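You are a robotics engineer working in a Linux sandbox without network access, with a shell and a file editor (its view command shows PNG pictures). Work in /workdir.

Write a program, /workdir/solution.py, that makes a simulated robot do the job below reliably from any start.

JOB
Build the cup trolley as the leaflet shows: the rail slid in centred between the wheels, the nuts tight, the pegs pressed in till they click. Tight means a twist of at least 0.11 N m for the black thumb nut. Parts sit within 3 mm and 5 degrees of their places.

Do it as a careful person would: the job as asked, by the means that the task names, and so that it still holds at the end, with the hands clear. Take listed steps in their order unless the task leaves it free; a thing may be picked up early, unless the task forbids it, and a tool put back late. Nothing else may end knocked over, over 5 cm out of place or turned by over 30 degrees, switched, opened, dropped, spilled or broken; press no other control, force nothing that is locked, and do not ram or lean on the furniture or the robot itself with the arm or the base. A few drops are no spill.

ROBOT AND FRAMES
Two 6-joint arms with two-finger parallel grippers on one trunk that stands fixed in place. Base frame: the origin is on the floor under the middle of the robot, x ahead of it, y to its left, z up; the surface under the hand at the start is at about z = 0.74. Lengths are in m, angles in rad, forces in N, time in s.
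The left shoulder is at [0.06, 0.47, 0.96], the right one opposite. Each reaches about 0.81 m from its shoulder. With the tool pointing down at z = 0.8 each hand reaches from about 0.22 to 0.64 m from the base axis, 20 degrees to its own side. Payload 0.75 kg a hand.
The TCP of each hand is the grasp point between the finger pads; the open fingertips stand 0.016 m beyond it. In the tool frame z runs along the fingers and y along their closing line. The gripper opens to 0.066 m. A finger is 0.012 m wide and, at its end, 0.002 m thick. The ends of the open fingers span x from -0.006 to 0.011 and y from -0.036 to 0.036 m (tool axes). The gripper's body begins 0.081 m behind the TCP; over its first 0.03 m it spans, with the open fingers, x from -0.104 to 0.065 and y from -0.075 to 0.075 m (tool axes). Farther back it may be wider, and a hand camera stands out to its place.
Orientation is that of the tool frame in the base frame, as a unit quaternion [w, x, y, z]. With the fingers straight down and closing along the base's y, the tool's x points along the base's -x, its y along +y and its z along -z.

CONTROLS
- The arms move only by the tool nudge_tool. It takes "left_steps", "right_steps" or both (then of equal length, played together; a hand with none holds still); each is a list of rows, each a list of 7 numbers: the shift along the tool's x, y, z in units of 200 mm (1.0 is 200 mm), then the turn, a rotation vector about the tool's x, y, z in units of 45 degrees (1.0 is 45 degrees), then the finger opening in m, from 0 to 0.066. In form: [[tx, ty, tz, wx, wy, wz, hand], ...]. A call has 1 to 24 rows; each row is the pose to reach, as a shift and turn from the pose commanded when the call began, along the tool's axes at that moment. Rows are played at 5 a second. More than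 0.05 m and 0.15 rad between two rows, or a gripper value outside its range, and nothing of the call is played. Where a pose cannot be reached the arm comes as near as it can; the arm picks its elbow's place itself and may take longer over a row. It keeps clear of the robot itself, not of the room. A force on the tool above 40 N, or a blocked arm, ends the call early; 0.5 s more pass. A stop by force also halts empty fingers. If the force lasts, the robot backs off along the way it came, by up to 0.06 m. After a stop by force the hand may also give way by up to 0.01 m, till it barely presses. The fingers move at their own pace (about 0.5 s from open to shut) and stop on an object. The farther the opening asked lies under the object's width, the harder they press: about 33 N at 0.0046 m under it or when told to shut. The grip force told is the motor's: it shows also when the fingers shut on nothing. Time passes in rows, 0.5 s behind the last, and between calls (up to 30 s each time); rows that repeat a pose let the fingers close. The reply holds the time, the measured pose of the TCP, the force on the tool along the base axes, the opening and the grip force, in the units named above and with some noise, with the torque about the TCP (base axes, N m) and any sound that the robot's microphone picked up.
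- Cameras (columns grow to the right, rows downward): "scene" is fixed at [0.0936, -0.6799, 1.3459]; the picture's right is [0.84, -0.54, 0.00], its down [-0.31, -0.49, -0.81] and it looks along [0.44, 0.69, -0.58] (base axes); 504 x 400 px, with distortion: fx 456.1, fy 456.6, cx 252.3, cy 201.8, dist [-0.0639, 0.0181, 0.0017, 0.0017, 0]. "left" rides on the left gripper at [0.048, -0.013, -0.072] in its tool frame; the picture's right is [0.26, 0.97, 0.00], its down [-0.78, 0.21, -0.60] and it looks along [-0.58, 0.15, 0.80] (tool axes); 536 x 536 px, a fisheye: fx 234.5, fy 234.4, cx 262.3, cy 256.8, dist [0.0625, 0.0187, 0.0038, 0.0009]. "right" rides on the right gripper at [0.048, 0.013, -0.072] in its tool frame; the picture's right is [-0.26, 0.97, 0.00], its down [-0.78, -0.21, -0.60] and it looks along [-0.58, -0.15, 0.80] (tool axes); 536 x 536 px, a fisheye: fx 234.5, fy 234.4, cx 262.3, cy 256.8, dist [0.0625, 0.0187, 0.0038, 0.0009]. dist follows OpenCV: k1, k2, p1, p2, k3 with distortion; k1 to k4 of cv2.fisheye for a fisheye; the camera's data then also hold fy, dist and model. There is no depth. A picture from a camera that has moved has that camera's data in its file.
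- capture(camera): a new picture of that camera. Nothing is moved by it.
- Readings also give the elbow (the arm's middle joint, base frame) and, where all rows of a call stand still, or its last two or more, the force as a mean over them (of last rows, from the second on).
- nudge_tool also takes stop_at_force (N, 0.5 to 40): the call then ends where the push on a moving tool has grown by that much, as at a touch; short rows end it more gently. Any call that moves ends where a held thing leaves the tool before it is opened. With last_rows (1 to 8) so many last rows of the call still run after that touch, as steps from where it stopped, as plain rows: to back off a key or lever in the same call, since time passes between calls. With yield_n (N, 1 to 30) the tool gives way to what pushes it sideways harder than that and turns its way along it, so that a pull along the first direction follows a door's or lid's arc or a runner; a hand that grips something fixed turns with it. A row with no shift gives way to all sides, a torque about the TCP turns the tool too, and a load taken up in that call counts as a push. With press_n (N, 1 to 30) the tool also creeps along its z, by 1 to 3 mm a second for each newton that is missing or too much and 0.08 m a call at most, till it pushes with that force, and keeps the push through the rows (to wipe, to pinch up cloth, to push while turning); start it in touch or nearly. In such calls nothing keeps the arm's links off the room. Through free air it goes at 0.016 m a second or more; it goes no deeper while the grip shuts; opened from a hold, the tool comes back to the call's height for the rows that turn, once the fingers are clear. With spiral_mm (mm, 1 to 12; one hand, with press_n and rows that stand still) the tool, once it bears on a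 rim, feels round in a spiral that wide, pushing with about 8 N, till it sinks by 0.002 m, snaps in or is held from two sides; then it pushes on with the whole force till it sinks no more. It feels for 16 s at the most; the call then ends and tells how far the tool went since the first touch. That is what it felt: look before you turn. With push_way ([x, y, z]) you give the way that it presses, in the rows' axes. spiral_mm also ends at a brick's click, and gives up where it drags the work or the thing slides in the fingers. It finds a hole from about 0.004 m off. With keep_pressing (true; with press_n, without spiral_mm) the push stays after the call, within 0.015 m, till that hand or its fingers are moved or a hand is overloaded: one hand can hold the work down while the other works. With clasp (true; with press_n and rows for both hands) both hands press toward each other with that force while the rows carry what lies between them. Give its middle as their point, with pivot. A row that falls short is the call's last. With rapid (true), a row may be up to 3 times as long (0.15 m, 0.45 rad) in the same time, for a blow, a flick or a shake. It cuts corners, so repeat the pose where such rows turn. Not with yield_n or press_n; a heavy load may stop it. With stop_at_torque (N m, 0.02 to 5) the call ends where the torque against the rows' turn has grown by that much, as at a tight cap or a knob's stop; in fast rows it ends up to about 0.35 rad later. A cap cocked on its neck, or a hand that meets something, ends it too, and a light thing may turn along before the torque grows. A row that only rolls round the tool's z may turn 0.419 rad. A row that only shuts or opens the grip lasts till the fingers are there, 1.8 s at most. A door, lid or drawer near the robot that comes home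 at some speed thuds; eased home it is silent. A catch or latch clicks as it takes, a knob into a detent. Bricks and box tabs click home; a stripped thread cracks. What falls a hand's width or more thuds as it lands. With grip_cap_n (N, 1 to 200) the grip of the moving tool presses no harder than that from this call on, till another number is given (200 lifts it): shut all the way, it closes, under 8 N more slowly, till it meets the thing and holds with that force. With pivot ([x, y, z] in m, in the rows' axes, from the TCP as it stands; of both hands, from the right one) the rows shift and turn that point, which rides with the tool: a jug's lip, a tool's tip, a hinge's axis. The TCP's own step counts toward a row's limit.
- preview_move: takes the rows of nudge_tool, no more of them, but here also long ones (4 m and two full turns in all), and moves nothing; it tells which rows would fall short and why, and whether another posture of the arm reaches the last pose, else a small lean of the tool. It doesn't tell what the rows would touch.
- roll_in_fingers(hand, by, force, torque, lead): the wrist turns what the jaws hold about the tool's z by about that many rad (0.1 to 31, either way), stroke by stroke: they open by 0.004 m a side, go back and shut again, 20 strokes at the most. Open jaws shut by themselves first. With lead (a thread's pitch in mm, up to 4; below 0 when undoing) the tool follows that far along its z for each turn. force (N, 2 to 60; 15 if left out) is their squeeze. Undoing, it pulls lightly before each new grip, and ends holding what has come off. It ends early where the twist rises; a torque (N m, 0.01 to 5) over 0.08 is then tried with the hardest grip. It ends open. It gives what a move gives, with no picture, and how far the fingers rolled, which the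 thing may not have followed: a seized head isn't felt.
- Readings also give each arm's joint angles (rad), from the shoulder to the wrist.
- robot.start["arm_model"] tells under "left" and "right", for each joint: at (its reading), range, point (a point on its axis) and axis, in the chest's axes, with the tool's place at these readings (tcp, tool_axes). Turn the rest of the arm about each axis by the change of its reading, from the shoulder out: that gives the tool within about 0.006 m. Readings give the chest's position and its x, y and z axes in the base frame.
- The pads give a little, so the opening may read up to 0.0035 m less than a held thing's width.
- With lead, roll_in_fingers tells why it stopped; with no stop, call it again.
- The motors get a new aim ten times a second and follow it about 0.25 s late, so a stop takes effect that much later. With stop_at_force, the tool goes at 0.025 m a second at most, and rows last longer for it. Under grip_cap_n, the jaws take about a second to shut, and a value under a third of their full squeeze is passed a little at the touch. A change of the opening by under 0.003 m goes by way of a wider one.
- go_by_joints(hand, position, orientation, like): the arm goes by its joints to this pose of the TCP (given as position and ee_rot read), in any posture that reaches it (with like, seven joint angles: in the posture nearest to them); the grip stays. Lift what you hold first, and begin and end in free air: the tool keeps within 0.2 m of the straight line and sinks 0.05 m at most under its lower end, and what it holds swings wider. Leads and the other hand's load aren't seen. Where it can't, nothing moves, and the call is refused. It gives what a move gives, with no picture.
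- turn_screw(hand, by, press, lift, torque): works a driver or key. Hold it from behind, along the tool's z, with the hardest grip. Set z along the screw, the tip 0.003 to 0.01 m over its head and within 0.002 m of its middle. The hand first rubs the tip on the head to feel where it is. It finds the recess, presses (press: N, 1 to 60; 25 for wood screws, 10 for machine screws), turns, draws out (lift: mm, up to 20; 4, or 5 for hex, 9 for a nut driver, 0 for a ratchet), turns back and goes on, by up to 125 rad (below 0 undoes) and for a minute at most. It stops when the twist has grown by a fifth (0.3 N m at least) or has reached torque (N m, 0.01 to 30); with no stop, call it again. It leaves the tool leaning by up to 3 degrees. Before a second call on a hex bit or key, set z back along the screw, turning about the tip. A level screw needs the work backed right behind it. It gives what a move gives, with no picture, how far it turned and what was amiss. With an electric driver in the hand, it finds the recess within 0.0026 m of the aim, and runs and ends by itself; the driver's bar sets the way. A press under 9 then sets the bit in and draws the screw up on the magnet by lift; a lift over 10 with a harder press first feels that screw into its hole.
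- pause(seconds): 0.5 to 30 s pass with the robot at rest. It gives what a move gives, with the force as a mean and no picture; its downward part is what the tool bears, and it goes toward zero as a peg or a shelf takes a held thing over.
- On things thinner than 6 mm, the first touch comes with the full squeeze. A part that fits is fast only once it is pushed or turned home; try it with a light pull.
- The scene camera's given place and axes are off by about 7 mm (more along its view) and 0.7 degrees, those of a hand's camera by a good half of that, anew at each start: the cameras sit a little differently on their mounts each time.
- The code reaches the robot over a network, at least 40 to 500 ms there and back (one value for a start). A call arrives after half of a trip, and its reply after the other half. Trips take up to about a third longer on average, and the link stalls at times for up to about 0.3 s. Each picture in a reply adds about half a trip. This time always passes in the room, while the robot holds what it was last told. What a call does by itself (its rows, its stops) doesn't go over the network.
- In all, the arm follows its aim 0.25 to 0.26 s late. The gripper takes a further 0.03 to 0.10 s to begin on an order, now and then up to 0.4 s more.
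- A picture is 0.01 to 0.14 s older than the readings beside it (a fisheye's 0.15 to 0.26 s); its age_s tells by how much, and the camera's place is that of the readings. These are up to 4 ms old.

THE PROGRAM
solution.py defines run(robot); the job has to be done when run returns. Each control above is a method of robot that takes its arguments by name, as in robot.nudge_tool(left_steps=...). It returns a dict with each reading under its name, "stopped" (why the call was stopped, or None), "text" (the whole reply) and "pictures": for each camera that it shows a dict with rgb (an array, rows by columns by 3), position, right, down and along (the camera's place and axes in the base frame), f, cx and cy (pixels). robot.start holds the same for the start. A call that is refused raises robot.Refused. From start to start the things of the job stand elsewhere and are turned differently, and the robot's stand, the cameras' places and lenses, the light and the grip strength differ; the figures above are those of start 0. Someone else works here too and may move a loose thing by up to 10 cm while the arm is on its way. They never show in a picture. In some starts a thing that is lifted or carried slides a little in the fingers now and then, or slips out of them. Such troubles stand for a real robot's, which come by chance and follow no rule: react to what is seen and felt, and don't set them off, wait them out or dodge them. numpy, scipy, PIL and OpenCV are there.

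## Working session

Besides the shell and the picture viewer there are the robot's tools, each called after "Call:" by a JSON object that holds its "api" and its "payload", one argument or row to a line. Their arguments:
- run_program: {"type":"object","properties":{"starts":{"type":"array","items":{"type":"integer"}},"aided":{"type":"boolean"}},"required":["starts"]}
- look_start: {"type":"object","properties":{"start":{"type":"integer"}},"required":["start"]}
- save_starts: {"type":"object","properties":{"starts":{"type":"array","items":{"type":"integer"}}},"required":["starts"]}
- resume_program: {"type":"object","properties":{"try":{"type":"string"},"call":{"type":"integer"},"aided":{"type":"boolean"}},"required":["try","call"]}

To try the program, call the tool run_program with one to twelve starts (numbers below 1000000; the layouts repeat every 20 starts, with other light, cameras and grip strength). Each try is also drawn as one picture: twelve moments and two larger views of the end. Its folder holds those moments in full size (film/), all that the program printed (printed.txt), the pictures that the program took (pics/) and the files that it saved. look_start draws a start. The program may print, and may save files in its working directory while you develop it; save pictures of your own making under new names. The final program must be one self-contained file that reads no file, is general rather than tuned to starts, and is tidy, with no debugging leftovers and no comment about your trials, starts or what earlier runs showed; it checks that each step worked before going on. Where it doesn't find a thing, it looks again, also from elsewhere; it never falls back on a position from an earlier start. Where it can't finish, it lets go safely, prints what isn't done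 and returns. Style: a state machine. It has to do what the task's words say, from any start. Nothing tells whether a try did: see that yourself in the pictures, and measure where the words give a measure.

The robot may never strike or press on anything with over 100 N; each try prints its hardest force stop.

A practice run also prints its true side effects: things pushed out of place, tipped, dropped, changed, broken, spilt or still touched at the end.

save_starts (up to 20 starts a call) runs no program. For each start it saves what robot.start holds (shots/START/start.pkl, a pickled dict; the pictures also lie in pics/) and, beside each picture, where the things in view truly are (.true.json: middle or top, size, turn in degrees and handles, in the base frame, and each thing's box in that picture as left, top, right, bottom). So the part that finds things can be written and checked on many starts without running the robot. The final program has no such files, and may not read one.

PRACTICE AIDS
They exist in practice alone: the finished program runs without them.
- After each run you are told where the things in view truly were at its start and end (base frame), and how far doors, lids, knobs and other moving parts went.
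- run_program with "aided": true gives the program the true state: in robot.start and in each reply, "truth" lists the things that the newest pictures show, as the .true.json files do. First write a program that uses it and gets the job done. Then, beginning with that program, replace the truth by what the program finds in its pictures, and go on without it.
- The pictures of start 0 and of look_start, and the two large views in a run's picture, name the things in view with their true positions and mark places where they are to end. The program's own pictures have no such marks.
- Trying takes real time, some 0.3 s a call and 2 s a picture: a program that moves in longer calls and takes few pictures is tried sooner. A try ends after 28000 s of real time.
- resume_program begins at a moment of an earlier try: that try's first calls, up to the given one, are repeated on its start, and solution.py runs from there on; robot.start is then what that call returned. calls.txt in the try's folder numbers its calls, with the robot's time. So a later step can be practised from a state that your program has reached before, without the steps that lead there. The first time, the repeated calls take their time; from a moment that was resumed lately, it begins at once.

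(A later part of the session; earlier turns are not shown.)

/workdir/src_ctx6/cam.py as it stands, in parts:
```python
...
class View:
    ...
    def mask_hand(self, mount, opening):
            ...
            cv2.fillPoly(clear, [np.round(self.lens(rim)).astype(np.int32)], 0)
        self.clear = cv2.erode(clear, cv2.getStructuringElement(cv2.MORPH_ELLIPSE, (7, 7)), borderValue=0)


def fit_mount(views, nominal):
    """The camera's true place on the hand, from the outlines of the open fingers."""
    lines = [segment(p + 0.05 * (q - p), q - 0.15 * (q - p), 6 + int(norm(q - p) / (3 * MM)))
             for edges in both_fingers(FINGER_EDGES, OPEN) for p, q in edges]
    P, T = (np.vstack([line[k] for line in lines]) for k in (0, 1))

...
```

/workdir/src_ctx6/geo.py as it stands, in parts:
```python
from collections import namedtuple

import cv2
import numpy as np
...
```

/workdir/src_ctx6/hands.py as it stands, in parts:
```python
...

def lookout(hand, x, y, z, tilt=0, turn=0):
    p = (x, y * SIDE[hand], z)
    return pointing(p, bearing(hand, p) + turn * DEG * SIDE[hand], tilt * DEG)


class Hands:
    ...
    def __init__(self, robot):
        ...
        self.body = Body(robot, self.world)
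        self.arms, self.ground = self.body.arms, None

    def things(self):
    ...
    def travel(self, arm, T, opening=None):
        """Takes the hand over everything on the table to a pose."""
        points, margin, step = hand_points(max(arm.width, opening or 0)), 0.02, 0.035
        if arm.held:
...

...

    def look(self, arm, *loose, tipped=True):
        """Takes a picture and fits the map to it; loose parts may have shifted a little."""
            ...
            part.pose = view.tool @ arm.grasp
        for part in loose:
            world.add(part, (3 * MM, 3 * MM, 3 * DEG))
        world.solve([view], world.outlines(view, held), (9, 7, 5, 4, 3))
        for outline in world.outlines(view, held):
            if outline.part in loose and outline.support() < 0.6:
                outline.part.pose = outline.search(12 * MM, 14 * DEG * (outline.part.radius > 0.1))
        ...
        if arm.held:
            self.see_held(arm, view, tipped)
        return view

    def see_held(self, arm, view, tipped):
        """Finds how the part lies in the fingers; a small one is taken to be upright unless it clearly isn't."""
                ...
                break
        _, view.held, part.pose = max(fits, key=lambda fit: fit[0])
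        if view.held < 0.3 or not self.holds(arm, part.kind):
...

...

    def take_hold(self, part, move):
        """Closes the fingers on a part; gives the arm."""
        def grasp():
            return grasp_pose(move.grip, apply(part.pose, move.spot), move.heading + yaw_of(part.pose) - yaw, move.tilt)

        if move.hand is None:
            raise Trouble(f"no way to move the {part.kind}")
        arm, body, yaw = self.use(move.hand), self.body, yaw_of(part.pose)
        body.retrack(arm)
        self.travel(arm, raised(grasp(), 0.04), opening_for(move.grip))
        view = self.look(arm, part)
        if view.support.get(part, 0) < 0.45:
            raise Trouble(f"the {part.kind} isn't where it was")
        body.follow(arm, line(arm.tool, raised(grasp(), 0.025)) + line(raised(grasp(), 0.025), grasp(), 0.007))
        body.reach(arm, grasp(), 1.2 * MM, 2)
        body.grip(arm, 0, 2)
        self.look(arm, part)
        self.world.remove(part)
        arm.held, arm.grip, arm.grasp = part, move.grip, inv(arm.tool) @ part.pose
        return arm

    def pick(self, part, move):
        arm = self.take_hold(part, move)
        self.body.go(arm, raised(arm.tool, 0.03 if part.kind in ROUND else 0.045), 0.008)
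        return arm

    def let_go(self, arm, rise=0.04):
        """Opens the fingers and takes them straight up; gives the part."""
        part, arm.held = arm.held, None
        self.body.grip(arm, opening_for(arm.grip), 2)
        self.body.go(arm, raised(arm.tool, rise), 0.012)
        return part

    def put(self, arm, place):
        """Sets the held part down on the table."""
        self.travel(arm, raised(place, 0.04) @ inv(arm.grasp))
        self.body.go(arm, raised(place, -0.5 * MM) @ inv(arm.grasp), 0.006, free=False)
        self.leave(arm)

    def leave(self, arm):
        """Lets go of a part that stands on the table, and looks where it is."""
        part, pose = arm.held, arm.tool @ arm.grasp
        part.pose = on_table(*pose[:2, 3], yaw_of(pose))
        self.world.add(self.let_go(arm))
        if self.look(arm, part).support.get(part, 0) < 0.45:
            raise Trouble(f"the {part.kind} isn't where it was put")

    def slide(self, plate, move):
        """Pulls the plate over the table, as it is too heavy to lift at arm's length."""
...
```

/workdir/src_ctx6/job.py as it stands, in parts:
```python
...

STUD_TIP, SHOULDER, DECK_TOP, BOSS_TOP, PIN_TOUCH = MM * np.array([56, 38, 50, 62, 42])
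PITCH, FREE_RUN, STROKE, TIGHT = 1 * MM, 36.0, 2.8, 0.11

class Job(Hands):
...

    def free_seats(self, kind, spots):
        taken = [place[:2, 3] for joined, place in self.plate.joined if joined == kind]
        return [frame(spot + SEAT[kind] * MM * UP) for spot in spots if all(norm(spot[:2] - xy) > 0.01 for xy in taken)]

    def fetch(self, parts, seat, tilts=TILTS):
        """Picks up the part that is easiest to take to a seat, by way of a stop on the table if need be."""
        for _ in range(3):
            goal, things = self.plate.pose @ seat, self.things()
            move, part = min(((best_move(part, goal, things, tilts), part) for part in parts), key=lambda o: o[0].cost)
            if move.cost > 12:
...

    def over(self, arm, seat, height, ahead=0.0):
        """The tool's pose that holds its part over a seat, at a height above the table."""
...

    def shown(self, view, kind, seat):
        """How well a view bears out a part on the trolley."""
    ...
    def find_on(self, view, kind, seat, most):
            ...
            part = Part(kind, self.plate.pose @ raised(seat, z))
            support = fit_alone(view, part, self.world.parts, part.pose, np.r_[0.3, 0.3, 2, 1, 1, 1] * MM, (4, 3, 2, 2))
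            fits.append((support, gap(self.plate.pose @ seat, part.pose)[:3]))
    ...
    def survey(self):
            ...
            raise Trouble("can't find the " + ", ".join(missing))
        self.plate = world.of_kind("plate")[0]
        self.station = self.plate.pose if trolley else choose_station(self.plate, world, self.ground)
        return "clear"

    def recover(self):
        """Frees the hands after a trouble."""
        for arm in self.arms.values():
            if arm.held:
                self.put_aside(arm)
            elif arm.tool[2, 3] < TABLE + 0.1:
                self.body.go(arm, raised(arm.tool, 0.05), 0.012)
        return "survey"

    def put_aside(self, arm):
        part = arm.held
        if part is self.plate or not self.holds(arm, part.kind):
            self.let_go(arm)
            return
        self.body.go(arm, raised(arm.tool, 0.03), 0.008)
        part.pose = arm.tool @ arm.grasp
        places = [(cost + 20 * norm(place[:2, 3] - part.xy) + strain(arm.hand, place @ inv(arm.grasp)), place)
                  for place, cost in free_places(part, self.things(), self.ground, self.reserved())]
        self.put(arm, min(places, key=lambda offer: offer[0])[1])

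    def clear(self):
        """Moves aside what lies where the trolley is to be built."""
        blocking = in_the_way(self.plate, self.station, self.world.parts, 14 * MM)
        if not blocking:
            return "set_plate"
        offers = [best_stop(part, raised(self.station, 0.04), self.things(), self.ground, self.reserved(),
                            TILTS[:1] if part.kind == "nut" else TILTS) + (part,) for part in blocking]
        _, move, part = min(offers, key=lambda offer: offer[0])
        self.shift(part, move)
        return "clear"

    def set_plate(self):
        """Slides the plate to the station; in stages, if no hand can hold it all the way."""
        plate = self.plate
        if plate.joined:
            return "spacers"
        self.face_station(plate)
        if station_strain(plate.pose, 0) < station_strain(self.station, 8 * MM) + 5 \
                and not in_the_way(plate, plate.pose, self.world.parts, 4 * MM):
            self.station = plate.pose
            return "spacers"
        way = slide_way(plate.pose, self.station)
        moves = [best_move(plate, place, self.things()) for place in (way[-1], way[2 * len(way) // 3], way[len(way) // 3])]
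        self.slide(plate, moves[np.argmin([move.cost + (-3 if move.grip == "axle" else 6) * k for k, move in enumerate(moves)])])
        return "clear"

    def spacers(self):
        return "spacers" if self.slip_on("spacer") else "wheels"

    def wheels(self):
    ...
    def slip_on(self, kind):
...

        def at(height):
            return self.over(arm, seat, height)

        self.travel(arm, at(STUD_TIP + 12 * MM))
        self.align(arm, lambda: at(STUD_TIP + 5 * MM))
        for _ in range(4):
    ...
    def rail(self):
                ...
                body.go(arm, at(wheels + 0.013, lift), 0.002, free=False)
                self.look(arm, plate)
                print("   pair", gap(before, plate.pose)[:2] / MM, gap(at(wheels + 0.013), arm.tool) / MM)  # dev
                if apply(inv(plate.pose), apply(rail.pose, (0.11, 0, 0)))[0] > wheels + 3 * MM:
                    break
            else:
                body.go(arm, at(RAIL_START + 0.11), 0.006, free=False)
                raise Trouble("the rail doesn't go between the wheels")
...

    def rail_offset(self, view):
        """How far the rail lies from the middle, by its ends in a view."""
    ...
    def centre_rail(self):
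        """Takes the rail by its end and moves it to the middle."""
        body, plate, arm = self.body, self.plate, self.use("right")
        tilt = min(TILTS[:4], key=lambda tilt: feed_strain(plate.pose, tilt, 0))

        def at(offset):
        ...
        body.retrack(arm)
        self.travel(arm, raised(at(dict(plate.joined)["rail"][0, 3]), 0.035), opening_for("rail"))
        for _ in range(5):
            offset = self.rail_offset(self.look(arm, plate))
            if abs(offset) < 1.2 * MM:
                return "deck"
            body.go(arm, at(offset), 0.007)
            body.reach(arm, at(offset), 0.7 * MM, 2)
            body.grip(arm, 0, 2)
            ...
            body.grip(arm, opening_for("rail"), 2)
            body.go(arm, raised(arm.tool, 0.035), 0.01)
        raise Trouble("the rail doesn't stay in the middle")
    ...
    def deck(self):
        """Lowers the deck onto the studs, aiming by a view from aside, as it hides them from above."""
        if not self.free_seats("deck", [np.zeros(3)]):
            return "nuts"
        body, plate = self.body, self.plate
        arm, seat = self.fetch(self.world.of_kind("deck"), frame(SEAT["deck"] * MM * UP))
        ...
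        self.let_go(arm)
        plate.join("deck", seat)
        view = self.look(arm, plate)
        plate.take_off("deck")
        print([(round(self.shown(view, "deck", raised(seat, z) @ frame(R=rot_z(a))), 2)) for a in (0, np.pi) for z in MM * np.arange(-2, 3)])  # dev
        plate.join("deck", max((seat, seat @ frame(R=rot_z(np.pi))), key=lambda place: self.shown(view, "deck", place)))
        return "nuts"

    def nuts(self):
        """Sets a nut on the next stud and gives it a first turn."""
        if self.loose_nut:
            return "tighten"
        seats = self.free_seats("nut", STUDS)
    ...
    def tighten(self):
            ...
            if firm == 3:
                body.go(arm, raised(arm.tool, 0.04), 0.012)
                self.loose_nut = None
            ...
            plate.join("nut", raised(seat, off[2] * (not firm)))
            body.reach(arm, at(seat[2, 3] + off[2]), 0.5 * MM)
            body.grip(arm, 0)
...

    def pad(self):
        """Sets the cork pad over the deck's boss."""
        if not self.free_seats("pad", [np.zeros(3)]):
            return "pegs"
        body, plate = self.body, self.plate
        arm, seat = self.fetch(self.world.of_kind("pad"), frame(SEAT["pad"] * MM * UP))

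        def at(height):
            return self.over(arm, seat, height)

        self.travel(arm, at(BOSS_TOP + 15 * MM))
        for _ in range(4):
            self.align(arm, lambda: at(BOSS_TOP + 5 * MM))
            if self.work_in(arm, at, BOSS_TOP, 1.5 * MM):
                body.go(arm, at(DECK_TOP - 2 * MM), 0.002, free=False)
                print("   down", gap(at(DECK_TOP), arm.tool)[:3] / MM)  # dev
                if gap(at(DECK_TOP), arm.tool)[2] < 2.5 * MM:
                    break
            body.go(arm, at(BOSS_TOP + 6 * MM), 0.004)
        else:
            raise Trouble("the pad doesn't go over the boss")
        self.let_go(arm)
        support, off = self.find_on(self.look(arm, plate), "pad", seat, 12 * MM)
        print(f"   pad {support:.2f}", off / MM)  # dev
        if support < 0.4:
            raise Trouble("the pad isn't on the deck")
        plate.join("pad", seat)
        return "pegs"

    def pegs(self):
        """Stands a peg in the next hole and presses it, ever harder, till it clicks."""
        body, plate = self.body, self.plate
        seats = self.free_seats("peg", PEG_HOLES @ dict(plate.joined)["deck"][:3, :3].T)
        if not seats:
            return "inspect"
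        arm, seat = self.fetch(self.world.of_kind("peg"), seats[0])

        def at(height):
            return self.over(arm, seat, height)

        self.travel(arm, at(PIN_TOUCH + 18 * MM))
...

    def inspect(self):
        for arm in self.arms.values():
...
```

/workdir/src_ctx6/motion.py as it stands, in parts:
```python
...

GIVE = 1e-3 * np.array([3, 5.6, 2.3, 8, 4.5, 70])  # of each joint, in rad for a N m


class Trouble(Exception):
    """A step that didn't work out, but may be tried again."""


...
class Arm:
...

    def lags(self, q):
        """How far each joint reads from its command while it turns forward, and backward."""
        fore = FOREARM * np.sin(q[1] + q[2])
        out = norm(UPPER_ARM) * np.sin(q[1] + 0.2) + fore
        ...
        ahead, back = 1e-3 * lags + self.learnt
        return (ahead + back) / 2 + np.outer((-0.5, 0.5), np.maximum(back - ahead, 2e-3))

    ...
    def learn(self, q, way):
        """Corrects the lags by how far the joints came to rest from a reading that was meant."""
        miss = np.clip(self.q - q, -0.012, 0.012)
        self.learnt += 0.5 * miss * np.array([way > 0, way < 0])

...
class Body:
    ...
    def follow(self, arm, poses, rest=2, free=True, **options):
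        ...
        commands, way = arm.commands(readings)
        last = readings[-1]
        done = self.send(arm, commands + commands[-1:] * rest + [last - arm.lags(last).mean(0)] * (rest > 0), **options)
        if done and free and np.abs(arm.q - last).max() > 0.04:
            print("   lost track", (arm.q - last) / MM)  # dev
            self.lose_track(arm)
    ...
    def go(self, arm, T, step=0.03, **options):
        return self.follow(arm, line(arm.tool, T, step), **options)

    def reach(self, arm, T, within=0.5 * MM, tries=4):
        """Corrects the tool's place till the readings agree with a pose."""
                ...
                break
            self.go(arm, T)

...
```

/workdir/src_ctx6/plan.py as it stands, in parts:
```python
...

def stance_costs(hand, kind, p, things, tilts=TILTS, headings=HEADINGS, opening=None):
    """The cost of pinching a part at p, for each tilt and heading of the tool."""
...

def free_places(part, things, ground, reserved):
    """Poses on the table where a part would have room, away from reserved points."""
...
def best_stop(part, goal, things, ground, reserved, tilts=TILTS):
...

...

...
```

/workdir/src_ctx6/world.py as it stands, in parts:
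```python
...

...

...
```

```bash
cd /workdir; sed -n 176,186p runs/024_start25/log.txt | cut -c1-420; ls runs/024_start25/pics | tail -5; python - <<'E'
import cv2
im=cv2.imread('/workdir/runs/024_start25/film.png'); cv2.imwrite('/workdir/v/a.png',im[600:,:640])
E
```

```text
 take deck [535.4 236.2] left cost 0.3 tilt 0 head 41
 L385 l deck 0.81 [-0.6 -0.5  0.2]
 L388 l deck 0.77 [-0.4  0.3  0. ]
 L390 l held 0.79 [ 0.1  0.2 -0.1  0.1  0.   0.2] w39.1 T plate[312,-13,28]y-35t0 rail[312,-13,28]y-35t0 deck[532,236,49]y-106t1
STOPPED 392 stopped in row 13 (left hand): the held thing left the tool; the commanded pose is now the measured one
deck: the arm was stopped on its way
== 392 recover t 830
  T plate[313,-13,28]y-34t0 spacer[346,-65,16]y137t0 wheel[252,-4,29]y-51t0 spacer[374,-22,16]y31t0 wheel[346,-66,29]y-98t0 spacer[281,40,16]y132t0 wheel[281,40,29]y-29t0 spacer[253,-3,16]y118t0 wheel[374,-22,29]y118t0 rail[314,-13,29]y-33t0 deck[260,-47,65]y146t15
== 394 survey t 834
  T plate[313,-13,28]y-34t0 spacer[346,-65,16]y137t0 wheel[252,-4,29]y-51t0 spacer[374,-22,16]y31t0 wheel[346,-66,29]y-98t0 spacer[281,40,16]y133t0 wheel[281,40,29]y-29t0 spacer[253,-3,16]y118t0 wheel[374,-22,29]y118t0 rail[314,-13,29]y-33t0 deck[260,-47,65]y146t15
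missing ['deck']ls: cannot access 'runs/024_start25/pics': No such file or directory
```

View /workdir/v/a.png

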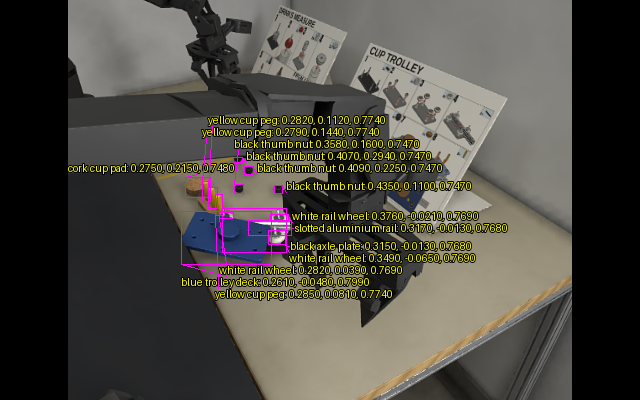

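```bash
cd /workdir; cat > src/kit.py <<'E'
from geo import *


# ---------------------------------------------------------------- the kit, in mm

STUDS = MM * np.array([(56, 26, 0), (56, -26, 0), (-56, 26, 0), (-56, -26, 0)])
PEG_HOLES = MM * np.array([(0, 41, 0), (35.5, -20.5, 0), (-35.5, -20.5, 0)])
PEG_ROW = MM * np.array([-32, 0, 32])
AXLE = Round([(4.94, 11.2), (4.94, 36.3), (4.24, 37)])
THREAD = Round([(2.93, 37), (2.93, 54.9), (2.08, 55.75)])
SHAPES = {
    "plate": Shape(Slab(150.05, 84.04, 8.56, 4.25, 11.2), *[(solid, frame(p)) for p in STUDS for solid in (AXLE, THREAD)]),
    "spacer": Shape(Round([(8.45, 0), (8.45, 8.3)], [(5.3, 8.3), (8.45, 8.3)])),
    "wheel": Shape(Round([(13.3, 1.35), (18, 6.3), (18, 9.7), (13.3, 14.65)]),
                   Round([(10.8, 14.65), (10.8, 15.75)], [(5.43, 15.75)])),
    "rail": Shape(Slab(219.9, 18.95, 0, 0, 20.15)),
    "deck": Shape(Slab(150.5, 102, 9.4, 2, 10.8), Round([(19.8, 10.8), (19.8, 22.7), (18.8, 23.7)]),
                  *[(Round([], [(3.5, 10.8)]), frame(p)) for p in STUDS],
                  *[(Round([], [(3.3, 10.8)]), frame(p)) for p in PEG_HOLES]),
    "nut": Shape(Round([(8.87, 2.3), (9.87, 3.3), (9.87, 12.4), (8.87, 13.4)], [(3.2, 13.4)])),
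    "pad": Shape(Round([(27.8, 0), (27.8, 16.65)])),
    "holder": Shape(Slab(98.6, 38.9, 4.2, 0, 14.4)),
    "peg": Shape(Round([(5.78, 14.2), (5.78, 60.2), (4.2, 62.2)], [(4.2, 62.2)])),
    "spacer top": Shape(Round([], [(5.3, 8.3), (8.45, 8.3)]))}
COUNT = {"plate": 1, "spacer": 4, "wheel": 4, "rail": 1, "deck": 1, "nut": 4, "pad": 1, "holder": 1, "peg": 3}
SEAT = {"spacer": 12, "wheel": 21, "rail": 19, "deck": 38, "nut": 50, "pad": 50, "peg": 36}
ROUND = ("spacer", "wheel", "nut", "pad", "peg")
E
cd tools; python - <<'E'
from ed import edit
edit('src/motion.py',
('''GIVE = 1e-3 * np.array([3, 5.6, 2.3, 8, 4.5, 70])  # of each joint, in rad for a N m
''','''GIVE = 1e-3 * np.array([3, 5.6, 2.3, 8, 4.5, 70])  # of each joint, in rad for a N m
LAGS = 1e-3 * np.array([  # of each joint, turning forward and backward: unloaded, and by the lean of upper arm, forearm and hand
    [(-2.2, 0, 0, 0), (-8.2, 8.7, 7.3, 3.7), (-2.5, 0, 1.6, -1.1), (-1.5, 0, 0, 0), (-1.6, 0, 0, 4.5), (-2.7, 0, 0, 0)],
    [(2.7, 0, 0, 0), (10.1, 29, 17.5, 5.1), (8.1, 0, 3.9, -1.6), (1.7, 0, 0, 0), (3.9, 0, 0, 6.2), (1.5, 0, 0, 0)]])
LOADS = {"rail": 0.8e-3, "deck": 2.4e-3}
'''),
(('''        fore = FOREARM * np.sin(q[1] + q[2])''','''        return (ahead + back) / 2 + np.outer'''),
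'''        leans = np.sin([np.pi / 2, q[1] + 0.2, q[1] + q[2], q[1] + q[2] + q[4]])
        levers = np.array([norm(UPPER_ARM) * leans[1], 0]) + FOREARM * leans[2]
        lags = LAGS @ leans + self.learnt
        lags[:, 1:3] += LOADS.get(self.held and self.held.kind, 0) * np.array([[5, 2], [10, 6]]) * levers
        ahead, back = lags
'''),
('''        miss = np.clip(self.q - q, -0.012, 0.012)
        self.learnt += 0.5 * miss''','''        miss = np.clip(self.q - q, -0.006, 0.006)
        self.learnt += 0.1 * miss'''),
('''        last = readings[-1]
        done =''','''        last = readings[-1]
        if np.abs(last - np.clip(last, *LIMITS)).max() > 0.5 * DEG:
            raise Trouble("the hand can't reach there")
        done ='''),
(('''    def reach(self, arm, T''','''            self.go(arm, T)'''),'''    def reach(self, arm, T, within=0.8 * MM, height=2 * MM, tries=2):
        """Corrects the tool's place till the readings agree with a pose."""
        for _ in range(tries):
            miss = gap(arm.tool, T)
            if norm(miss[:2]) < within and abs(miss[2]) < height and norm(miss[3:]) < 0.8 * DEG:
                break
'''))
edit('src/world.py',
('''    def state(self):
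        return np.r_[self.xy''','''    def has(self, kind):
        """The places of the joined parts of a kind."""
        return [place for other, place in self.joined if other == kind]

    def turn_round(self):
        """Names the other end of a long part its front."""
        half, joined = frame(R=rot_z(np.pi)), self.joined
        self.pose, self.joined, self.shape = self.pose @ half, [], SHAPES[self.kind]
        for kind, place in joined:
            self.join(kind, half @ place)

    def state(self):
        return np.r_[self.xy'''))
E
```

```text
(no output)
```

```bash
cd /workdir/tools; python - <<'E'
from ed import edit
edit('src/motion.py',
('''        if np.abs(last - np.clip(last, *LIMITS)).max() > 0.5 * DEG:
            raise Trouble("the hand can't reach there")
''',''),
('''    def lags(self, q):''','''    def reaches(self, T):
        q = self.calibration.reading(T)
        return np.abs(q - np.clip(q, *LIMITS)).max() < 0.5 * DEG

    def lags(self, q):'''),
('''        return self.follow(arm, line(arm.tool, T, step), **options)
''','''        if not arm.reaches(T):
            raise Trouble("the hand doesn't reach so far")
        return self.follow(arm, line(arm.tool, T, step), **options)

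    def lift(self, arm, height, step=0.012):
        self.follow(arm, line(arm.tool, raised(arm.tool, height), step))
'''))
edit('src/cam.py',
('''borderValue=0)

''','''borderValue=0)

    def unmask(self, p, radius):
        """Marks a ball that stands before the fingers as seen."""
        size = self.focal[0] * radius / norm(p - self.pose[:3, 3])
        cv2.circle(self.clear, tuple(int(round(c)) for c in self.pixels(p)), int(size) + 3, 1, -1)

'''))
edit('src/plan.py',
(('def stance_costs(','def free_places('),'''def stance_costs(hand, kind, base, things, tilts=TILTS, headings=HEADINGS):
    """The cost of pinching a part that has a pose, for each tilt and heading of the tool in the part's frame."""
    points = hand_points(opening_for(kind))
    poses = [base @ grasp_pose(kind, np.zeros(3), heading, tilt) for tilt in tilts for heading in headings]
    costs = np.array([max(strain(hand, T), strain(hand, raised(T, 0.07)))
                      + 2.5 * (np.arccos(np.clip(-T[2, 2], -1, 1)) / (30 * DEG)) ** 2 for T in poses])
    able = np.flatnonzero(np.isfinite(costs))
    if len(able):
        P = np.array([apply(poses[k], points) for k in able])
        room = clearances(P, things)
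        costs[able] += np.sum(4 * ramp(room, 12 * MM, 0) ** 2 + 30 * ramp(room, 1 * MM, -4 * MM), 0)
        costs[able[(room[-1] < -2 * MM) | (P[..., 2].min(1) < TABLE - MM)]] = np.inf
    return costs.reshape(len(tilts), len(headings))


Move = namedtuple("Move", "cost hand grip grasp goal", defaults=[None] * 4)


def holds(part):
    """The grips, spots and headings for pinching a part; the plate across the two studs at one end, or by one axle."""
    if part.kind == "plate":
        return [("plate", spot * (1, 0, 0), HEADINGS[::12]) for spot in STUDS[::2]] + [
            ("axle", spot, HEADINGS) for spot in STUDS if not part.has("wheel")]
    if part.kind == "rail":
        return [("rail", np.array([-RAIL_GRIP, 0, 0]), HEADINGS[:1])]
    return [(part.kind, np.zeros(3), HEADINGS)]


def best_move(part, goal, things, tilts=TILTS):
    """The easiest way for one hand to pick a part up and take it to a pose; the ground is the last of the things."""
    best, others = Move(np.inf), [thing for thing in things if thing is not part]
    for hand in SIDE:
        for grip, spot, headings in holds(part):
            start = stance_costs(hand, grip, part.pose @ frame(spot), others, tilts, headings) + 25 * (grip == "axle")
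            for end in [goal, goal @ frame(R=rot_z(np.pi))][:1 + (part.kind == "deck")]:
                if start.min() >= best.cost:
                    break
                finish = stance_costs(hand, grip, end @ frame(spot), others, tilts, headings)
                costs = start + (finish.min(1, keepdims=True) if part.kind in ROUND else finish)
                i, j = np.unravel_index(costs.argmin(), costs.shape)
                if part.kind in ROUND:
                    end = end @ frame(R=rot_z(headings[finish[i].argmin()] - headings[j]))
                if costs[i, j] < best.cost:
                    best = Move(costs[i, j], hand, grip, grasp_pose(grip, spot, headings[j], tilts[i]), end)
    return best


'''),
('stance_costs(hand, part.kind, goal[:3, 3], [ground], tilts)','stance_costs(hand, part.kind, goal, [ground], tilts)'),
('''    taken, feed = np.vstack([stand(station, margin), track(plate.pose, station, 0.7 * margin)]), lane(station, margin)
''','''    taken, feed = np.vstack([stand(station, margin), track(plate.pose, station, 0.7 * margin)]), lane(station, margin)
'''),
('''        for x in (RAIL_START - RAIL_GRIP, -0.08 + margin))''','''        for x in (RAIL_START - RAIL_GRIP, -0.08 + 2.5 * margin))'''))

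edit('src/hands.py',
('''

def lookout(''','''PLAY = {  # how far a part may have moved in the fingers, in mm and degrees along the tool's axes: as a rule, and after a slip
    "rail": ((0.05, 0.4, 0.05, 0.02, 1.5, 0.7), (4, 0.5, 4, 0.02, 10, 3)),
    "deck": ((2, 0.5, 1, 1, 2, 2), (4, 0.5, 4, 2, 10, 6)),
    "peg": ((0.15, 0.4, 0.05, 0.3, 3, 0.1), (2, 0.5, 3, 0.3, 10, 0.1)),
    "ring": ((2, 0.5, 1, 0.1, 0.1, 0.1), (3, 0.5, 3, 0.1, 0.1, 0.1))}


def lookout('''),
('''        self.arms, self.ground = self.body.arms, None
''','''        self.arms, self.ground, self.lost = self.body.arms, None, None
'''),
('''        points, margin, step = hand_points''','''        if not arm.reaches(T):
            raise Trouble("the hand doesn't reach so far")
        points, margin, step = hand_points'''),
('def look(self, arm, *loose, tipped=True):','def look(self, arm, *loose):'),
('''        for part in loose:
            world.add(part, (3 * MM, 3 * MM, 3 * DEG))
        world.solve''','''        for part in loose:
            world.add(part, (3 * MM, 3 * MM, 3 * DEG))
        for peg in [part for part in held + list(loose) if part.kind == "peg"]:
            view.unmask(apply(peg.pose, (0, 0, 61 * MM)), 6 * MM)
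        world.solve'''),
('self.see_held(arm, view, tipped)','self.see_held(arm, view)'),
(('    def see_held(','        _, view.held, part.pose'),'''    def see_held(self, arm, view):
        """Finds how the part lies in the fingers: much as before, unless a slip fits the picture clearly better."""
        part, fits = arm.held, []
        pinch = view.tool @ frame((3.5 * MM, 0, (16 - GRIPS[part.kind][3]) * MM))
        steady, slipped = np.array(PLAY.get(part.kind, PLAY["ring"])) * np.repeat((MM, DEG), 3)
        tries = [(0, 0, steady, (6, 5, 4, 3, 2, 2), 0)]
        tries += [(x, z, slipped, (12, 9, 7, 5, 4, 3, 2, 2), 0.15) for z in (0, 5) for x in (0, -4, 4)]
        for x, z, spread, reaches, doubt in tries:
            aside = np.r_[view.tool[:3, :3] @ (x * MM, 0, z * MM), 0, 0, 0]
            part.pose = nudged(view.tool @ arm.grasp, aside)
            support = fit_alone(view, part, [], nudged(pinch, aside), spread, reaches)
            fits.append((support - doubt, support, part.pose))
            if support > 0.8:
                break
'''),
(('    def take_hold(','    def put(self'),'''    def take_hold(self, part, move):
        """Closes the fingers on a part; gives the arm."""
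        if move.hand is None:
            raise Trouble(f"no way to move the {part.kind}")
        arm, body = self.use(move.hand), self.body
        body.retrack(arm)
        self.travel(arm, raised(part.pose @ move.grasp, 0.04), opening_for(move.grip))
        if self.look(arm, part).support.get(part, 0) < 0.45:
            raise Trouble(f"the {part.kind} isn't where it was")
        T = part.pose @ move.grasp
        body.follow(arm, line(arm.tool, raised(T, 0.025)) + line(raised(T, 0.025), T, 0.007))
        body.reach(arm, T, 1.3 * MM, 1.2 * MM, 4)
        print("   at", gap(T, arm.tool)[:3] / MM)  # dev
        body.grip(arm, 0, 2)
        view = self.look(arm, part)
        self.world.remove(part)
        arm.held, arm.grip, arm.grasp = part, move.grip, inv(view.tool) @ part.pose
        if not self.holds(arm, move.grip):
            raise Trouble(f"the fingers missed the {part.kind}")
        if part.kind in ("spacer", "wheel", "nut"):
            self.see_held(arm, view)
        return arm

    def pick(self, part, move):
        arm = self.take_hold(part, move)
        self.body.lift(arm, 0.03 if part.kind in ROUND else 0.045, 0.008)
        return arm

    def let_go(self, arm):
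        """Opens the fingers and takes them straight up; the part counts as lost till it is seen in its place."""
        self.lost, arm.held = arm.held, None
        self.lost.pose = arm.tool @ arm.grasp
        self.body.grip(arm, opening_for(arm.grip), 2)
        self.body.lift(arm, 0.04)
        return self.lost

'''),
(('    def leave(self','    def slide('),'''    def leave(self, arm):
        """Lets go of a part that stands on the table, and looks where it is."""
        part = self.let_go(arm)
        part.pose = on_table(*part.xy, yaw_of(part.pose))
        if self.look(arm, self.world.add(part)).support.get(part, 0) < 0.45:
            raise Trouble(f"the {part.kind} isn't where it was put")
        self.lost = None

'''))
E
grep -n "WEIGHTS\|G\[" /workdir/src/*.py
```

```text
(no output)
```

```bash
cd /workdir/tools; python - <<'E'
from ed import edit
edit('src/geo.py',('from collections import namedtuple\n','from collections import namedtuple\nfrom functools import partial\n'))
edit('src/job.py',
('MM * np.array([56, 38, 50, 62, 42])','MM * np.array([56, 38, 50, 62, 43])'),
(('    def free_seats(','    def fetch('),'''    def free_seats(self, kind, spots):
        taken = self.plate.has(kind)
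        return [frame(spot + SEAT[kind] * MM * UP) for spot in spots if all(norm(spot[:2] - T[:2, 3]) > 0.01 for T in taken)]

    def build_in(self, kind, seat):
        self.plate.join(kind, seat)
        self.lost = None

'''),
(('    def over(self','    def shown(self'),'''    def over(self, arm, seat, height, base=None):
        """The tool's pose that holds its part over a seat on the trolley or another base, at a height above the table."""
        return (base or self.plate).pose @ raised(seat, height - seat[2, 3]) @ inv(arm.grasp)

    def see(self, arm, base=None):
        """A look at the trolley or another base, which must be about where it was."""
        base = base or self.plate
        view = self.look(arm, base)
        if view.support.get(base, 0) < 0.4:
            raise Trouble(f"the {base.kind} isn't where it was")
        return view

    def align(self, arm, target, base=None):
        """Looks and corrects till the held part is where it should be, as the trolley stands."""
        for _ in range(3):
            self.see(arm, base)
            off = norm(gap(arm.tool, target())[:2])
            self.body.reach(arm, target())
            if off < 4 * MM:
                break

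    def work_in(self, arm, at, rim, radius, swing=0.0, depth=2.5 * MM, push=3.2):
        """Lowers the held part past a rim; while it bears on that, moves it about under a light push. Tells if it sank."""
        def sunk():
            print(f"   sunk {-gap(at(rim), arm.tool)[2] / MM:.1f}", gap(at(rim), arm.tool)[:2] / MM)  # dev
            return gap(at(rim), arm.tool)[2] < -depth

        way = line(arm.tool, at(rim + 3 * MM), 2.5 * MM) + line(at(rim + 3 * MM), at(rim - 2 * MM), 0.8 * MM)
        self.body.press(arm, way + way[-1:] * 3, [0] * len(way) + [0.7, 1.4, 2])
        for size in (1, 2):
            if sunk():
                return True
            middle = (at(rim) @ arm.grasp)[:3, 3]
            self.body.press(arm, twisted(wiggled(at(rim - MM), size * radius), middle, size * swing), push)
        return sunk()

    def enter(self, arm, at, rim, radius, base=None, **options):
        """Works the held part in past a rim; where it doesn't go, lifts it and takes new aim."""
        for _ in range(4):
            if self.work_in(arm, at, rim, radius, **options):
                return
            self.body.go(arm, at(rim + 5 * MM), 0.004)
            self.align(arm, lambda: at(rim + 4 * MM), base)
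        raise Trouble(f"the {arm.held.kind} doesn't go in")

    def face_station(self, part):
        """Names that end of a long part its front which points more the station's way."""
        if abs(wrapped(yaw_of(part.pose) - yaw_of(self.station))) > np.pi / 2:
            part.turn_round()
            self.world.add(part, (2 * MM, 2 * MM, 2 * DEG))

    def stands_well(self):
        """Whether the trolley can be built where the plate stands."""
        plate = self.plate
        return station_strain(plate.pose, 0) < station_strain(self.station, 8 * MM) + 5 \\
            and not in_the_way(plate, plate.pose, self.world.parts, 4 * MM)

'''),
('''np.r_[0.3, 0.3, 2, 1, 1, 1] * MM''','''np.r_[0.5, 0.5, 2, 1, 1, 1] * MM'''),
(('''        self.plate = world.of_kind("plate")[0]''','''    def recover('''),'''        self.plate = world.of_kind("plate")[0]
        if self.plate.has("rail"):
            return "nuts" if self.plate.has("deck") else "centre_rail"
        if not (trolley and self.stands_well()):
            self.station = choose_station(self.plate, world, self.ground)
        return "set_plate"

'''),
('''                self.body.go(arm, raised(arm.tool, 0.05), 0.012)
        return "survey"''','''                self.body.grip(arm, min(arm.width + 0.008, OPEN), 2)
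                self.body.lift(arm, 0.05)
        return "survey"'''),
(('    def put_aside(','    def rail_offset('),'''    def put_aside(self, arm):
        """Sets down what a hand holds: a peg in its holder, other parts where there is room."""
        part = arm.held
        if part is self.plate:
            self.leave(arm)
        elif not self.holds(arm, part.kind):
            self.let_go(arm)
        elif part.kind == "peg":
            self.return_peg(arm)
        else:
            self.body.lift(arm, 0.03, 0.008)
            part.pose = arm.tool @ arm.grasp
            places = [(cost + 20 * norm(place[:2, 3] - part.xy) + strain(arm.hand, place @ inv(arm.grasp)), place)
                      for place, cost in free_places(part, self.things(), self.ground, self.reserved())]
            self.put(arm, min(places, key=lambda offer: offer[0])[1])

    def return_peg(self, arm):
        holder, pegs = self.world.of_kind("holder")[0], self.world.of_kind("peg")
        seats = [frame((x, 0, 0), rot_z(turn)) for x in PEG_ROW for turn in HEADINGS
                 if all(norm(apply(holder.pose, (x, 0, 0))[:2] - peg.xy) > 0.01 for peg in pegs)]
        points = hand_points(opening_for("peg"))
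        seat = min(seats, key=lambda seat: stance_cost(arm.hand, [self.over(arm, seat, 0, holder)], points, self.things())[0])
        at = partial(self.over, arm, seat, base=holder)
        self.travel(arm, at(PIN + 15 * MM))
        self.align(arm, lambda: at(PIN + 4 * MM), holder)
        self.enter(arm, at, PIN, 0.9 * MM, holder, depth=2 * MM, push=2.2)
        self.body.go(arm, at(0), 0.002, free=False)
        self.leave(arm)

    def set_plate(self):
        """Slides the plate to the station; in stages, if no hand can hold it all the way."""
        plate = self.plate
        self.face_station(plate)
        if self.stands_well():
            self.station = plate.pose
            return "spacers"
        if in_the_way(plate, self.station, self.world.parts, 14 * MM):
            return "clear"
        way = slide_way(plate.pose, self.station)
        moves = [best_move(plate, place, self.things()) for place in (way[-1], way[2 * len(way) // 3], way[len(way) // 3])]
        self.slide(plate, moves[np.argmin([move.cost + (-3 if move.grip == "axle" else 6) * k for k, move in enumerate(moves)])])
        return "set_plate"

    def clear(self):
        """Moves aside a part that lies where the trolley is to be built."""
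        blocking = in_the_way(self.plate, self.station, self.world.parts, 14 * MM)
        if any(part.kind == "holder" for part in blocking):
            raise Trouble("the peg holder is in the way")
        offers = [best_stop(part, raised(self.station, 0.04), self.things(), self.ground, self.reserved(),
                            TILTS[:1] if part.kind == "nut" else TILTS) + (part,) for part in blocking]
        _, move, part = min(offers, key=lambda offer: offer[0])
        self.shift(part, move)
        return "set_plate"

    def spacers(self):
        return "spacers" if self.slip_on("spacer") else "wheels"

    def wheels(self):
        return "wheels" if self.slip_on("wheel") else "rail"

    def slip_on(self, kind):
        """Puts a spacer or a wheel on the next axle; tells whether there was one."""
        seats = self.free_seats(kind, STUDS)
        if not seats:
            return False
        arm, seat = self.fetch(self.world.of_kind(kind), seats[0])
        at = partial(self.over, arm, seat)
        self.travel(arm, at(STUD_TIP + 12 * MM))
        self.align(arm, lambda: at(STUD_TIP + 5 * MM))
        self.enter(arm, at, STUD_TIP, 1.3 * MM, push=2.2)
        self.enter(arm, at, SHOULDER, 1.1 * MM, swing=6 * DEG)
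        self.body.go(arm, at(seat[2, 3] + 2 * MM), 0.004, free=False)
        print("   down", gap(at(seat[2, 3]), arm.tool)[:3] / MM)  # dev
        self.let_go(arm)
        support, off = self.find_on(self.see(arm), "spacer top" if kind == "spacer" else kind, seat, 8 * MM)
        print(f"   seat {support:.2f}", off / MM)  # dev
        if support < 0.55 or off[2] > 3 * MM:
            raise Trouble(f"the {kind} isn't on its seat")
        self.build_in(kind, seat)
        return True

    def feed_tilt(self):
        return min(TILTS[:4], key=lambda tilt: feed_strain(self.plate.pose, tilt, 6 * MM))

    def rail(self):
        """Slides the rail in till it lies in both pairs of wheels; its front comes to each pair from a little above."""
        body, plate, rail = self.body, self.plate, self.world.of_kind("rail")[0]
        self.face_station(rail)
        arm, seat = self.fetch([rail], frame((RAIL_START, 0, SEAT["rail"] * MM)), [self.feed_tilt()])

        def at(front, lift):
            slope = (lift - 0.7 * MM) / (front + WHEELBASE / 2) if front > 0 else 0
            return plate.pose @ frame((front, 0, seat[2, 3] + lift), rot_y(-slope)) @ frame((-0.11, 0, 0)) @ inv(arm.grasp)

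        self.travel(arm, at(RAIL_START + 0.11, 15 * MM))
        self.align(arm, lambda: at(RAIL_START + 0.11, 3 * MM))
        for pair in (-WHEELBASE / 2, WHEELBASE / 2):
            for lift in MM * np.array([0, 2.5, -2, 4.5, -3.5, 0]):
                body.go(arm, at(pair - 15 * MM, lift + 2 * MM), 0.006, free=pair < 0)
                self.align(arm, lambda: at(pair - 14 * MM, lift + 2 * MM))
                before = plate.pose  # dev
                fronts = np.arange(-13, 7, 1.2)
                lifts = np.interp(fronts, (-9, -5, 0), (lift + 2 * MM, lift - MM, lift / 2 + 0.5 * MM))
                body.follow(arm, [at(pair + front * MM, z) for front, z in zip(fronts, lifts)], free=False)
                self.see(arm)
                front = apply(inv(plate.pose) @ rail.pose, (0.11, 0, 0))[0]
                print(f"   pair {(front - pair) / MM:.1f}", gap(before, plate.pose)[:2] / MM)  # dev
                if front > pair - 3.5 * MM:
                    break
            else:
                body.go(arm, at(RAIL_START + 0.11, MM), 0.006, free=False)
                raise Trouble("the rail doesn't go between the wheels")
        body.go(arm, at(WHEELBASE / 2 + 13 * MM, 0), 0.003, free=False)
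        self.build_in("rail", frame(((inv(plate.pose) @ self.let_go(arm).pose)[0, 3], 0, seat[2, 3])))
        return "centre_rail"

'''),
('''        body, plate, arm = self.body, self.plate, self.use("right")
        tilt = min(TILTS[:4], key=lambda tilt: feed_strain(plate.pose, tilt, 0))
''','''        body, plate, arm, tilt = self.body, self.plate, self.use("right"), self.feed_tilt()
'''),
('dict(plate.joined)["rail"][0, 3]','plate.has("rail")[0][0, 3]'),
('''            offset = self.rail_offset(self.look(arm, plate))
            if abs(offset) < 1.2 * MM:
                return "deck"''','''            offset = self.rail_offset(self.see(arm))
            if abs(offset) < 1.2 * MM:
                return "nuts" if plate.has("deck") else "deck"'''),
('body.reach(arm, at(offset), 0.7 * MM, 2)','body.reach(arm, at(offset))'),
('body.go(arm, raised(arm.tool, 0.035), 0.01)','body.lift(arm, 0.035)'),
('''        if not self.free_seats("deck", [np.zeros(3)]):
            return "nuts"
''',''),
('''
        def at(height):
            return self.over(arm, seat, height)

        view = self.look(arm)''','''        at = partial(self.over, arm, seat)
        view = self.look(arm)'''),
('''            self.look(arm, plate)
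            body.go(arm, at(STUD_TIP + 8 * MM), 0.012)
            body.reach(arm, at(STUD_TIP + 4 * MM), 0.4 * MM)
            self.look(arm)
            body.reach(arm, at(STUD_TIP + 3 * MM), 0.4 * MM)
''','''            self.see(arm)
            body.go(arm, at(STUD_TIP + 7 * MM), 0.012)
            self.look(arm)
            body.reach(arm, at(STUD_TIP + 4 * MM))
'''),
(('''        plate.join("deck", seat)
        view''','''    def nuts('''),'''        plate.join("deck", seat)
        view = self.look(arm, plate)
        plate.take_off("deck")
        support, off = self.find_on(view, "deck", seat, 4 * MM)
        print(f"   deck {support:.2f}", off / MM)  # dev
        if support < 0.5 or off[2] > 3 * MM:
            raise Trouble("the deck doesn't lie on its seat")
        self.build_in("deck", max((seat, seat @ frame(R=rot_z(np.pi))), key=lambda place: self.shown(view, "deck", place)))
        return "nuts"

'''),
('body.go(arm, raised(arm.tool, 0.04), 0.012)','body.lift(arm, 0.04)'),
('''            view = self.look(arm, plate)
            plate.take_off("nut")''','''            view = self.see(arm)
            plate.take_off("nut")'''),
('body.reach(arm, at(seat[2, 3] + off[2]), 0.5 * MM)','body.reach(arm, at(seat[2, 3] + off[2]), 0.7 * MM, 1.5 * MM, 3)'),
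(('    def pad(self)','    def inspect('),'''    def pad(self):
        """Sets the cork pad over the deck's boss."""
        if self.plate.has("pad"):
            return "pegs"
        arm, seat = self.fetch(self.world.of_kind("pad"), frame(SEAT["pad"] * MM * UP))
        at = partial(self.over, arm, seat)
        self.travel(arm, at(BOSS_TOP + 15 * MM))
        self.align(arm, lambda: at(BOSS_TOP + 5 * MM))
        self.enter(arm, at, BOSS_TOP, 1.5 * MM)
        self.body.go(arm, at(DECK_TOP - 2 * MM), 0.002, free=False)
        print("   down", gap(at(DECK_TOP), arm.tool)[:3] / MM)  # dev
        if gap(at(DECK_TOP), arm.tool)[2] > 2 * MM:
            self.body.press(arm, wiggled(at(DECK_TOP), MM), 5)
        self.let_go(arm)
        support, off = self.find_on(self.see(arm), "pad", seat, 12 * MM)
        print(f"   pad {support:.2f}", off / MM)  # dev
        if support < 0.45 or off[2] > 3 * MM:
            raise Trouble("the pad doesn't lie on the deck")
        self.build_in("pad", seat)
        return "pegs"

    def pegs(self):
        """Stands a peg in the next hole, sets it upright and presses it, ever harder, till it clicks."""
        body, plate = self.body, self.plate
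        seats = self.free_seats("peg", PEG_HOLES @ plate.has("deck")[0][:3, :3].T)
        if not seats:
            return "inspect"
        arm, seat = self.fetch(self.world.of_kind("peg"), seats[0])
        at = partial(self.over, arm, seat)
        self.travel(arm, at(PIN_TOUCH + 15 * MM))
        body.sounds.clear()
        for _ in range(4):
            self.align(arm, lambda: at(PIN_TOUCH + 4 * MM))
            self.enter(arm, at, PIN_TOUCH, 0.9 * MM, depth=1.6 * MM, push=2.2)
            if not body.sounds:
                self.see(arm)
            for force in (5, 7, 9, 11, 13):
                if not body.sounds:
                    body.press(arm, [at(PIN_TOUCH - 4.5 * MM)] * 2, [force - 1, force])
                    print("   press", force, gap(at(0), arm.tool)[:3] / MM, body.sounds)  # dev
            if body.sounds:
                break
            body.go(arm, at(PIN_TOUCH + 5 * MM), 0.004)
        else:
            raise Trouble("the peg doesn't click in")
        body.go(arm, at(seat[2, 3]), free=False)
        self.let_go(arm)
        view = self.see(arm)
        print("   lean", self.lean_of([view], seat))  # dev
        self.build_in("peg", seat)
        return "pegs"

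    def lean_of(self, views, seat):
        """How a peg on its seat leans, as a turn about the mouth of its hole, and how well the views bear that out."""
        mouth = self.plate.pose @ frame((seat[0, 3], seat[1, 3], DECK_TOP))
        peg, fits = Part("peg", mouth), []
        for view in views:
            for lean in bench_grid((-9, -9), (10, 10), 4.5).reshape(-1, 2) * DEG:
                peg.pose = mouth @ frame(R=spin(np.r_[lean, 0])) @ frame((0, 0, seat[2, 3] - DECK_TOP))
                support = fit_alone(view, peg, self.world.parts, peg.pose @ frame((0, 0, DECK_TOP - seat[2, 3])),
                                    (0.3 * MM, 0.3 * MM, 0.3 * MM, 5 * DEG, 5 * DEG, 1e-4), (5, 3, 2))
                fits.append((round(support, 2), np.cross(UP, peg.pose[:3, 2])[:2] / DEG))
        return max(fits, key=lambda fit: fit[0])

'''),
('''PITCH, FREE_RUN''','''PIN, WHEELBASE = 7 * MM, 112 * MM
PITCH, FREE_RUN'''))
edit('src/plan.py',
(('def stance_costs(','Move = namedtuple'),'''def stance_cost(hand, poses, points, things):
    """The cost of each of some poses of the tool, by reach, tilt and the room round the hand."""
    costs = np.array([max(strain(hand, T), strain(hand, raised(T, 0.07)))
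                      + 2.5 * (np.arccos(np.clip(-T[2, 2], -1, 1)) / (30 * DEG)) ** 2 for T in poses])
    able = np.flatnonzero(np.isfinite(costs))
    if len(able):
        P = np.array([apply(poses[k], points) for k in able])
        room = clearances(P, things)
        costs[able] += np.sum(4 * ramp(room, 12 * MM, 0) ** 2 + 30 * ramp(room, 1 * MM, -4 * MM), 0)
        costs[able[(room[-1] < -2 * MM) | (P[..., 2].min(1) < TABLE - MM)]] = np.inf
    return costs


def stance_costs(hand, kind, base, things, tilts=TILTS, headings=HEADINGS):
    """The cost of pinching a part that has a pose, for each tilt and heading of the tool in the part's frame."""
    poses = [base @ grasp_pose(kind, np.zeros(3), heading, tilt) for tilt in tilts for heading in headings]
    return stance_cost(hand, poses, hand_points(opening_for(kind)), things).reshape(len(tilts), len(headings))


'''))
edit('tools/dbg.py',
(('def take_hold(self,part,move):','Hands.take_hold='),'''def take_hold(self,part,move):
    if move.hand: T=part.pose@move.grasp; print(f' take {part.kind} {part.xy*1e3} {move.hand} cost {move.cost:.1f} tilt {np.arccos(min(1,-T[2,2]))/DEG:.0f} head {wrapped(yaw_of(T)+np.pi-bearing(move.hand,part.xy))/DEG:.0f}')
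    return _th(self,part,move)
'''))
E
cd /workdir; cat > solution.py <<'E'
import sys; sys.path.insert(0,'/workdir/tools')
from dbg import *
def run(robot):
    robot=Tap(robot); H=Job(robot)
    play(H,'set_plate',1)
    deck=H.world.of_kind('deck')[0]
    H.world.remove(deck); real=H.plate
    p=Part('plate',raised(deck.pose,-38*MM)); SH=SHAPES['plate']; p.shape=Shape(); p.join('deck',frame(38*MM*UP)); H.world.add(p); H.plate=p; H.state='pegs'
    _r=H.recover
    def rec():
        for arm in H.arms.values():
            if arm.held: H.put_aside(arm)
        return 'pegs'
    H.recover=rec; H.__class__.recover=lambda s:rec(); del H.recover
    play(H,'inspect',8)
E
sed -i "s/sys.stdout=open('log.txt','w',buffering=1)/sys.stdout=open('log.txt','a',buffering=1)/" tools/dbg.py; python -c "
import sys; sys.path.insert(0,'tools'); import dbg"
```

```text
(no output)
```

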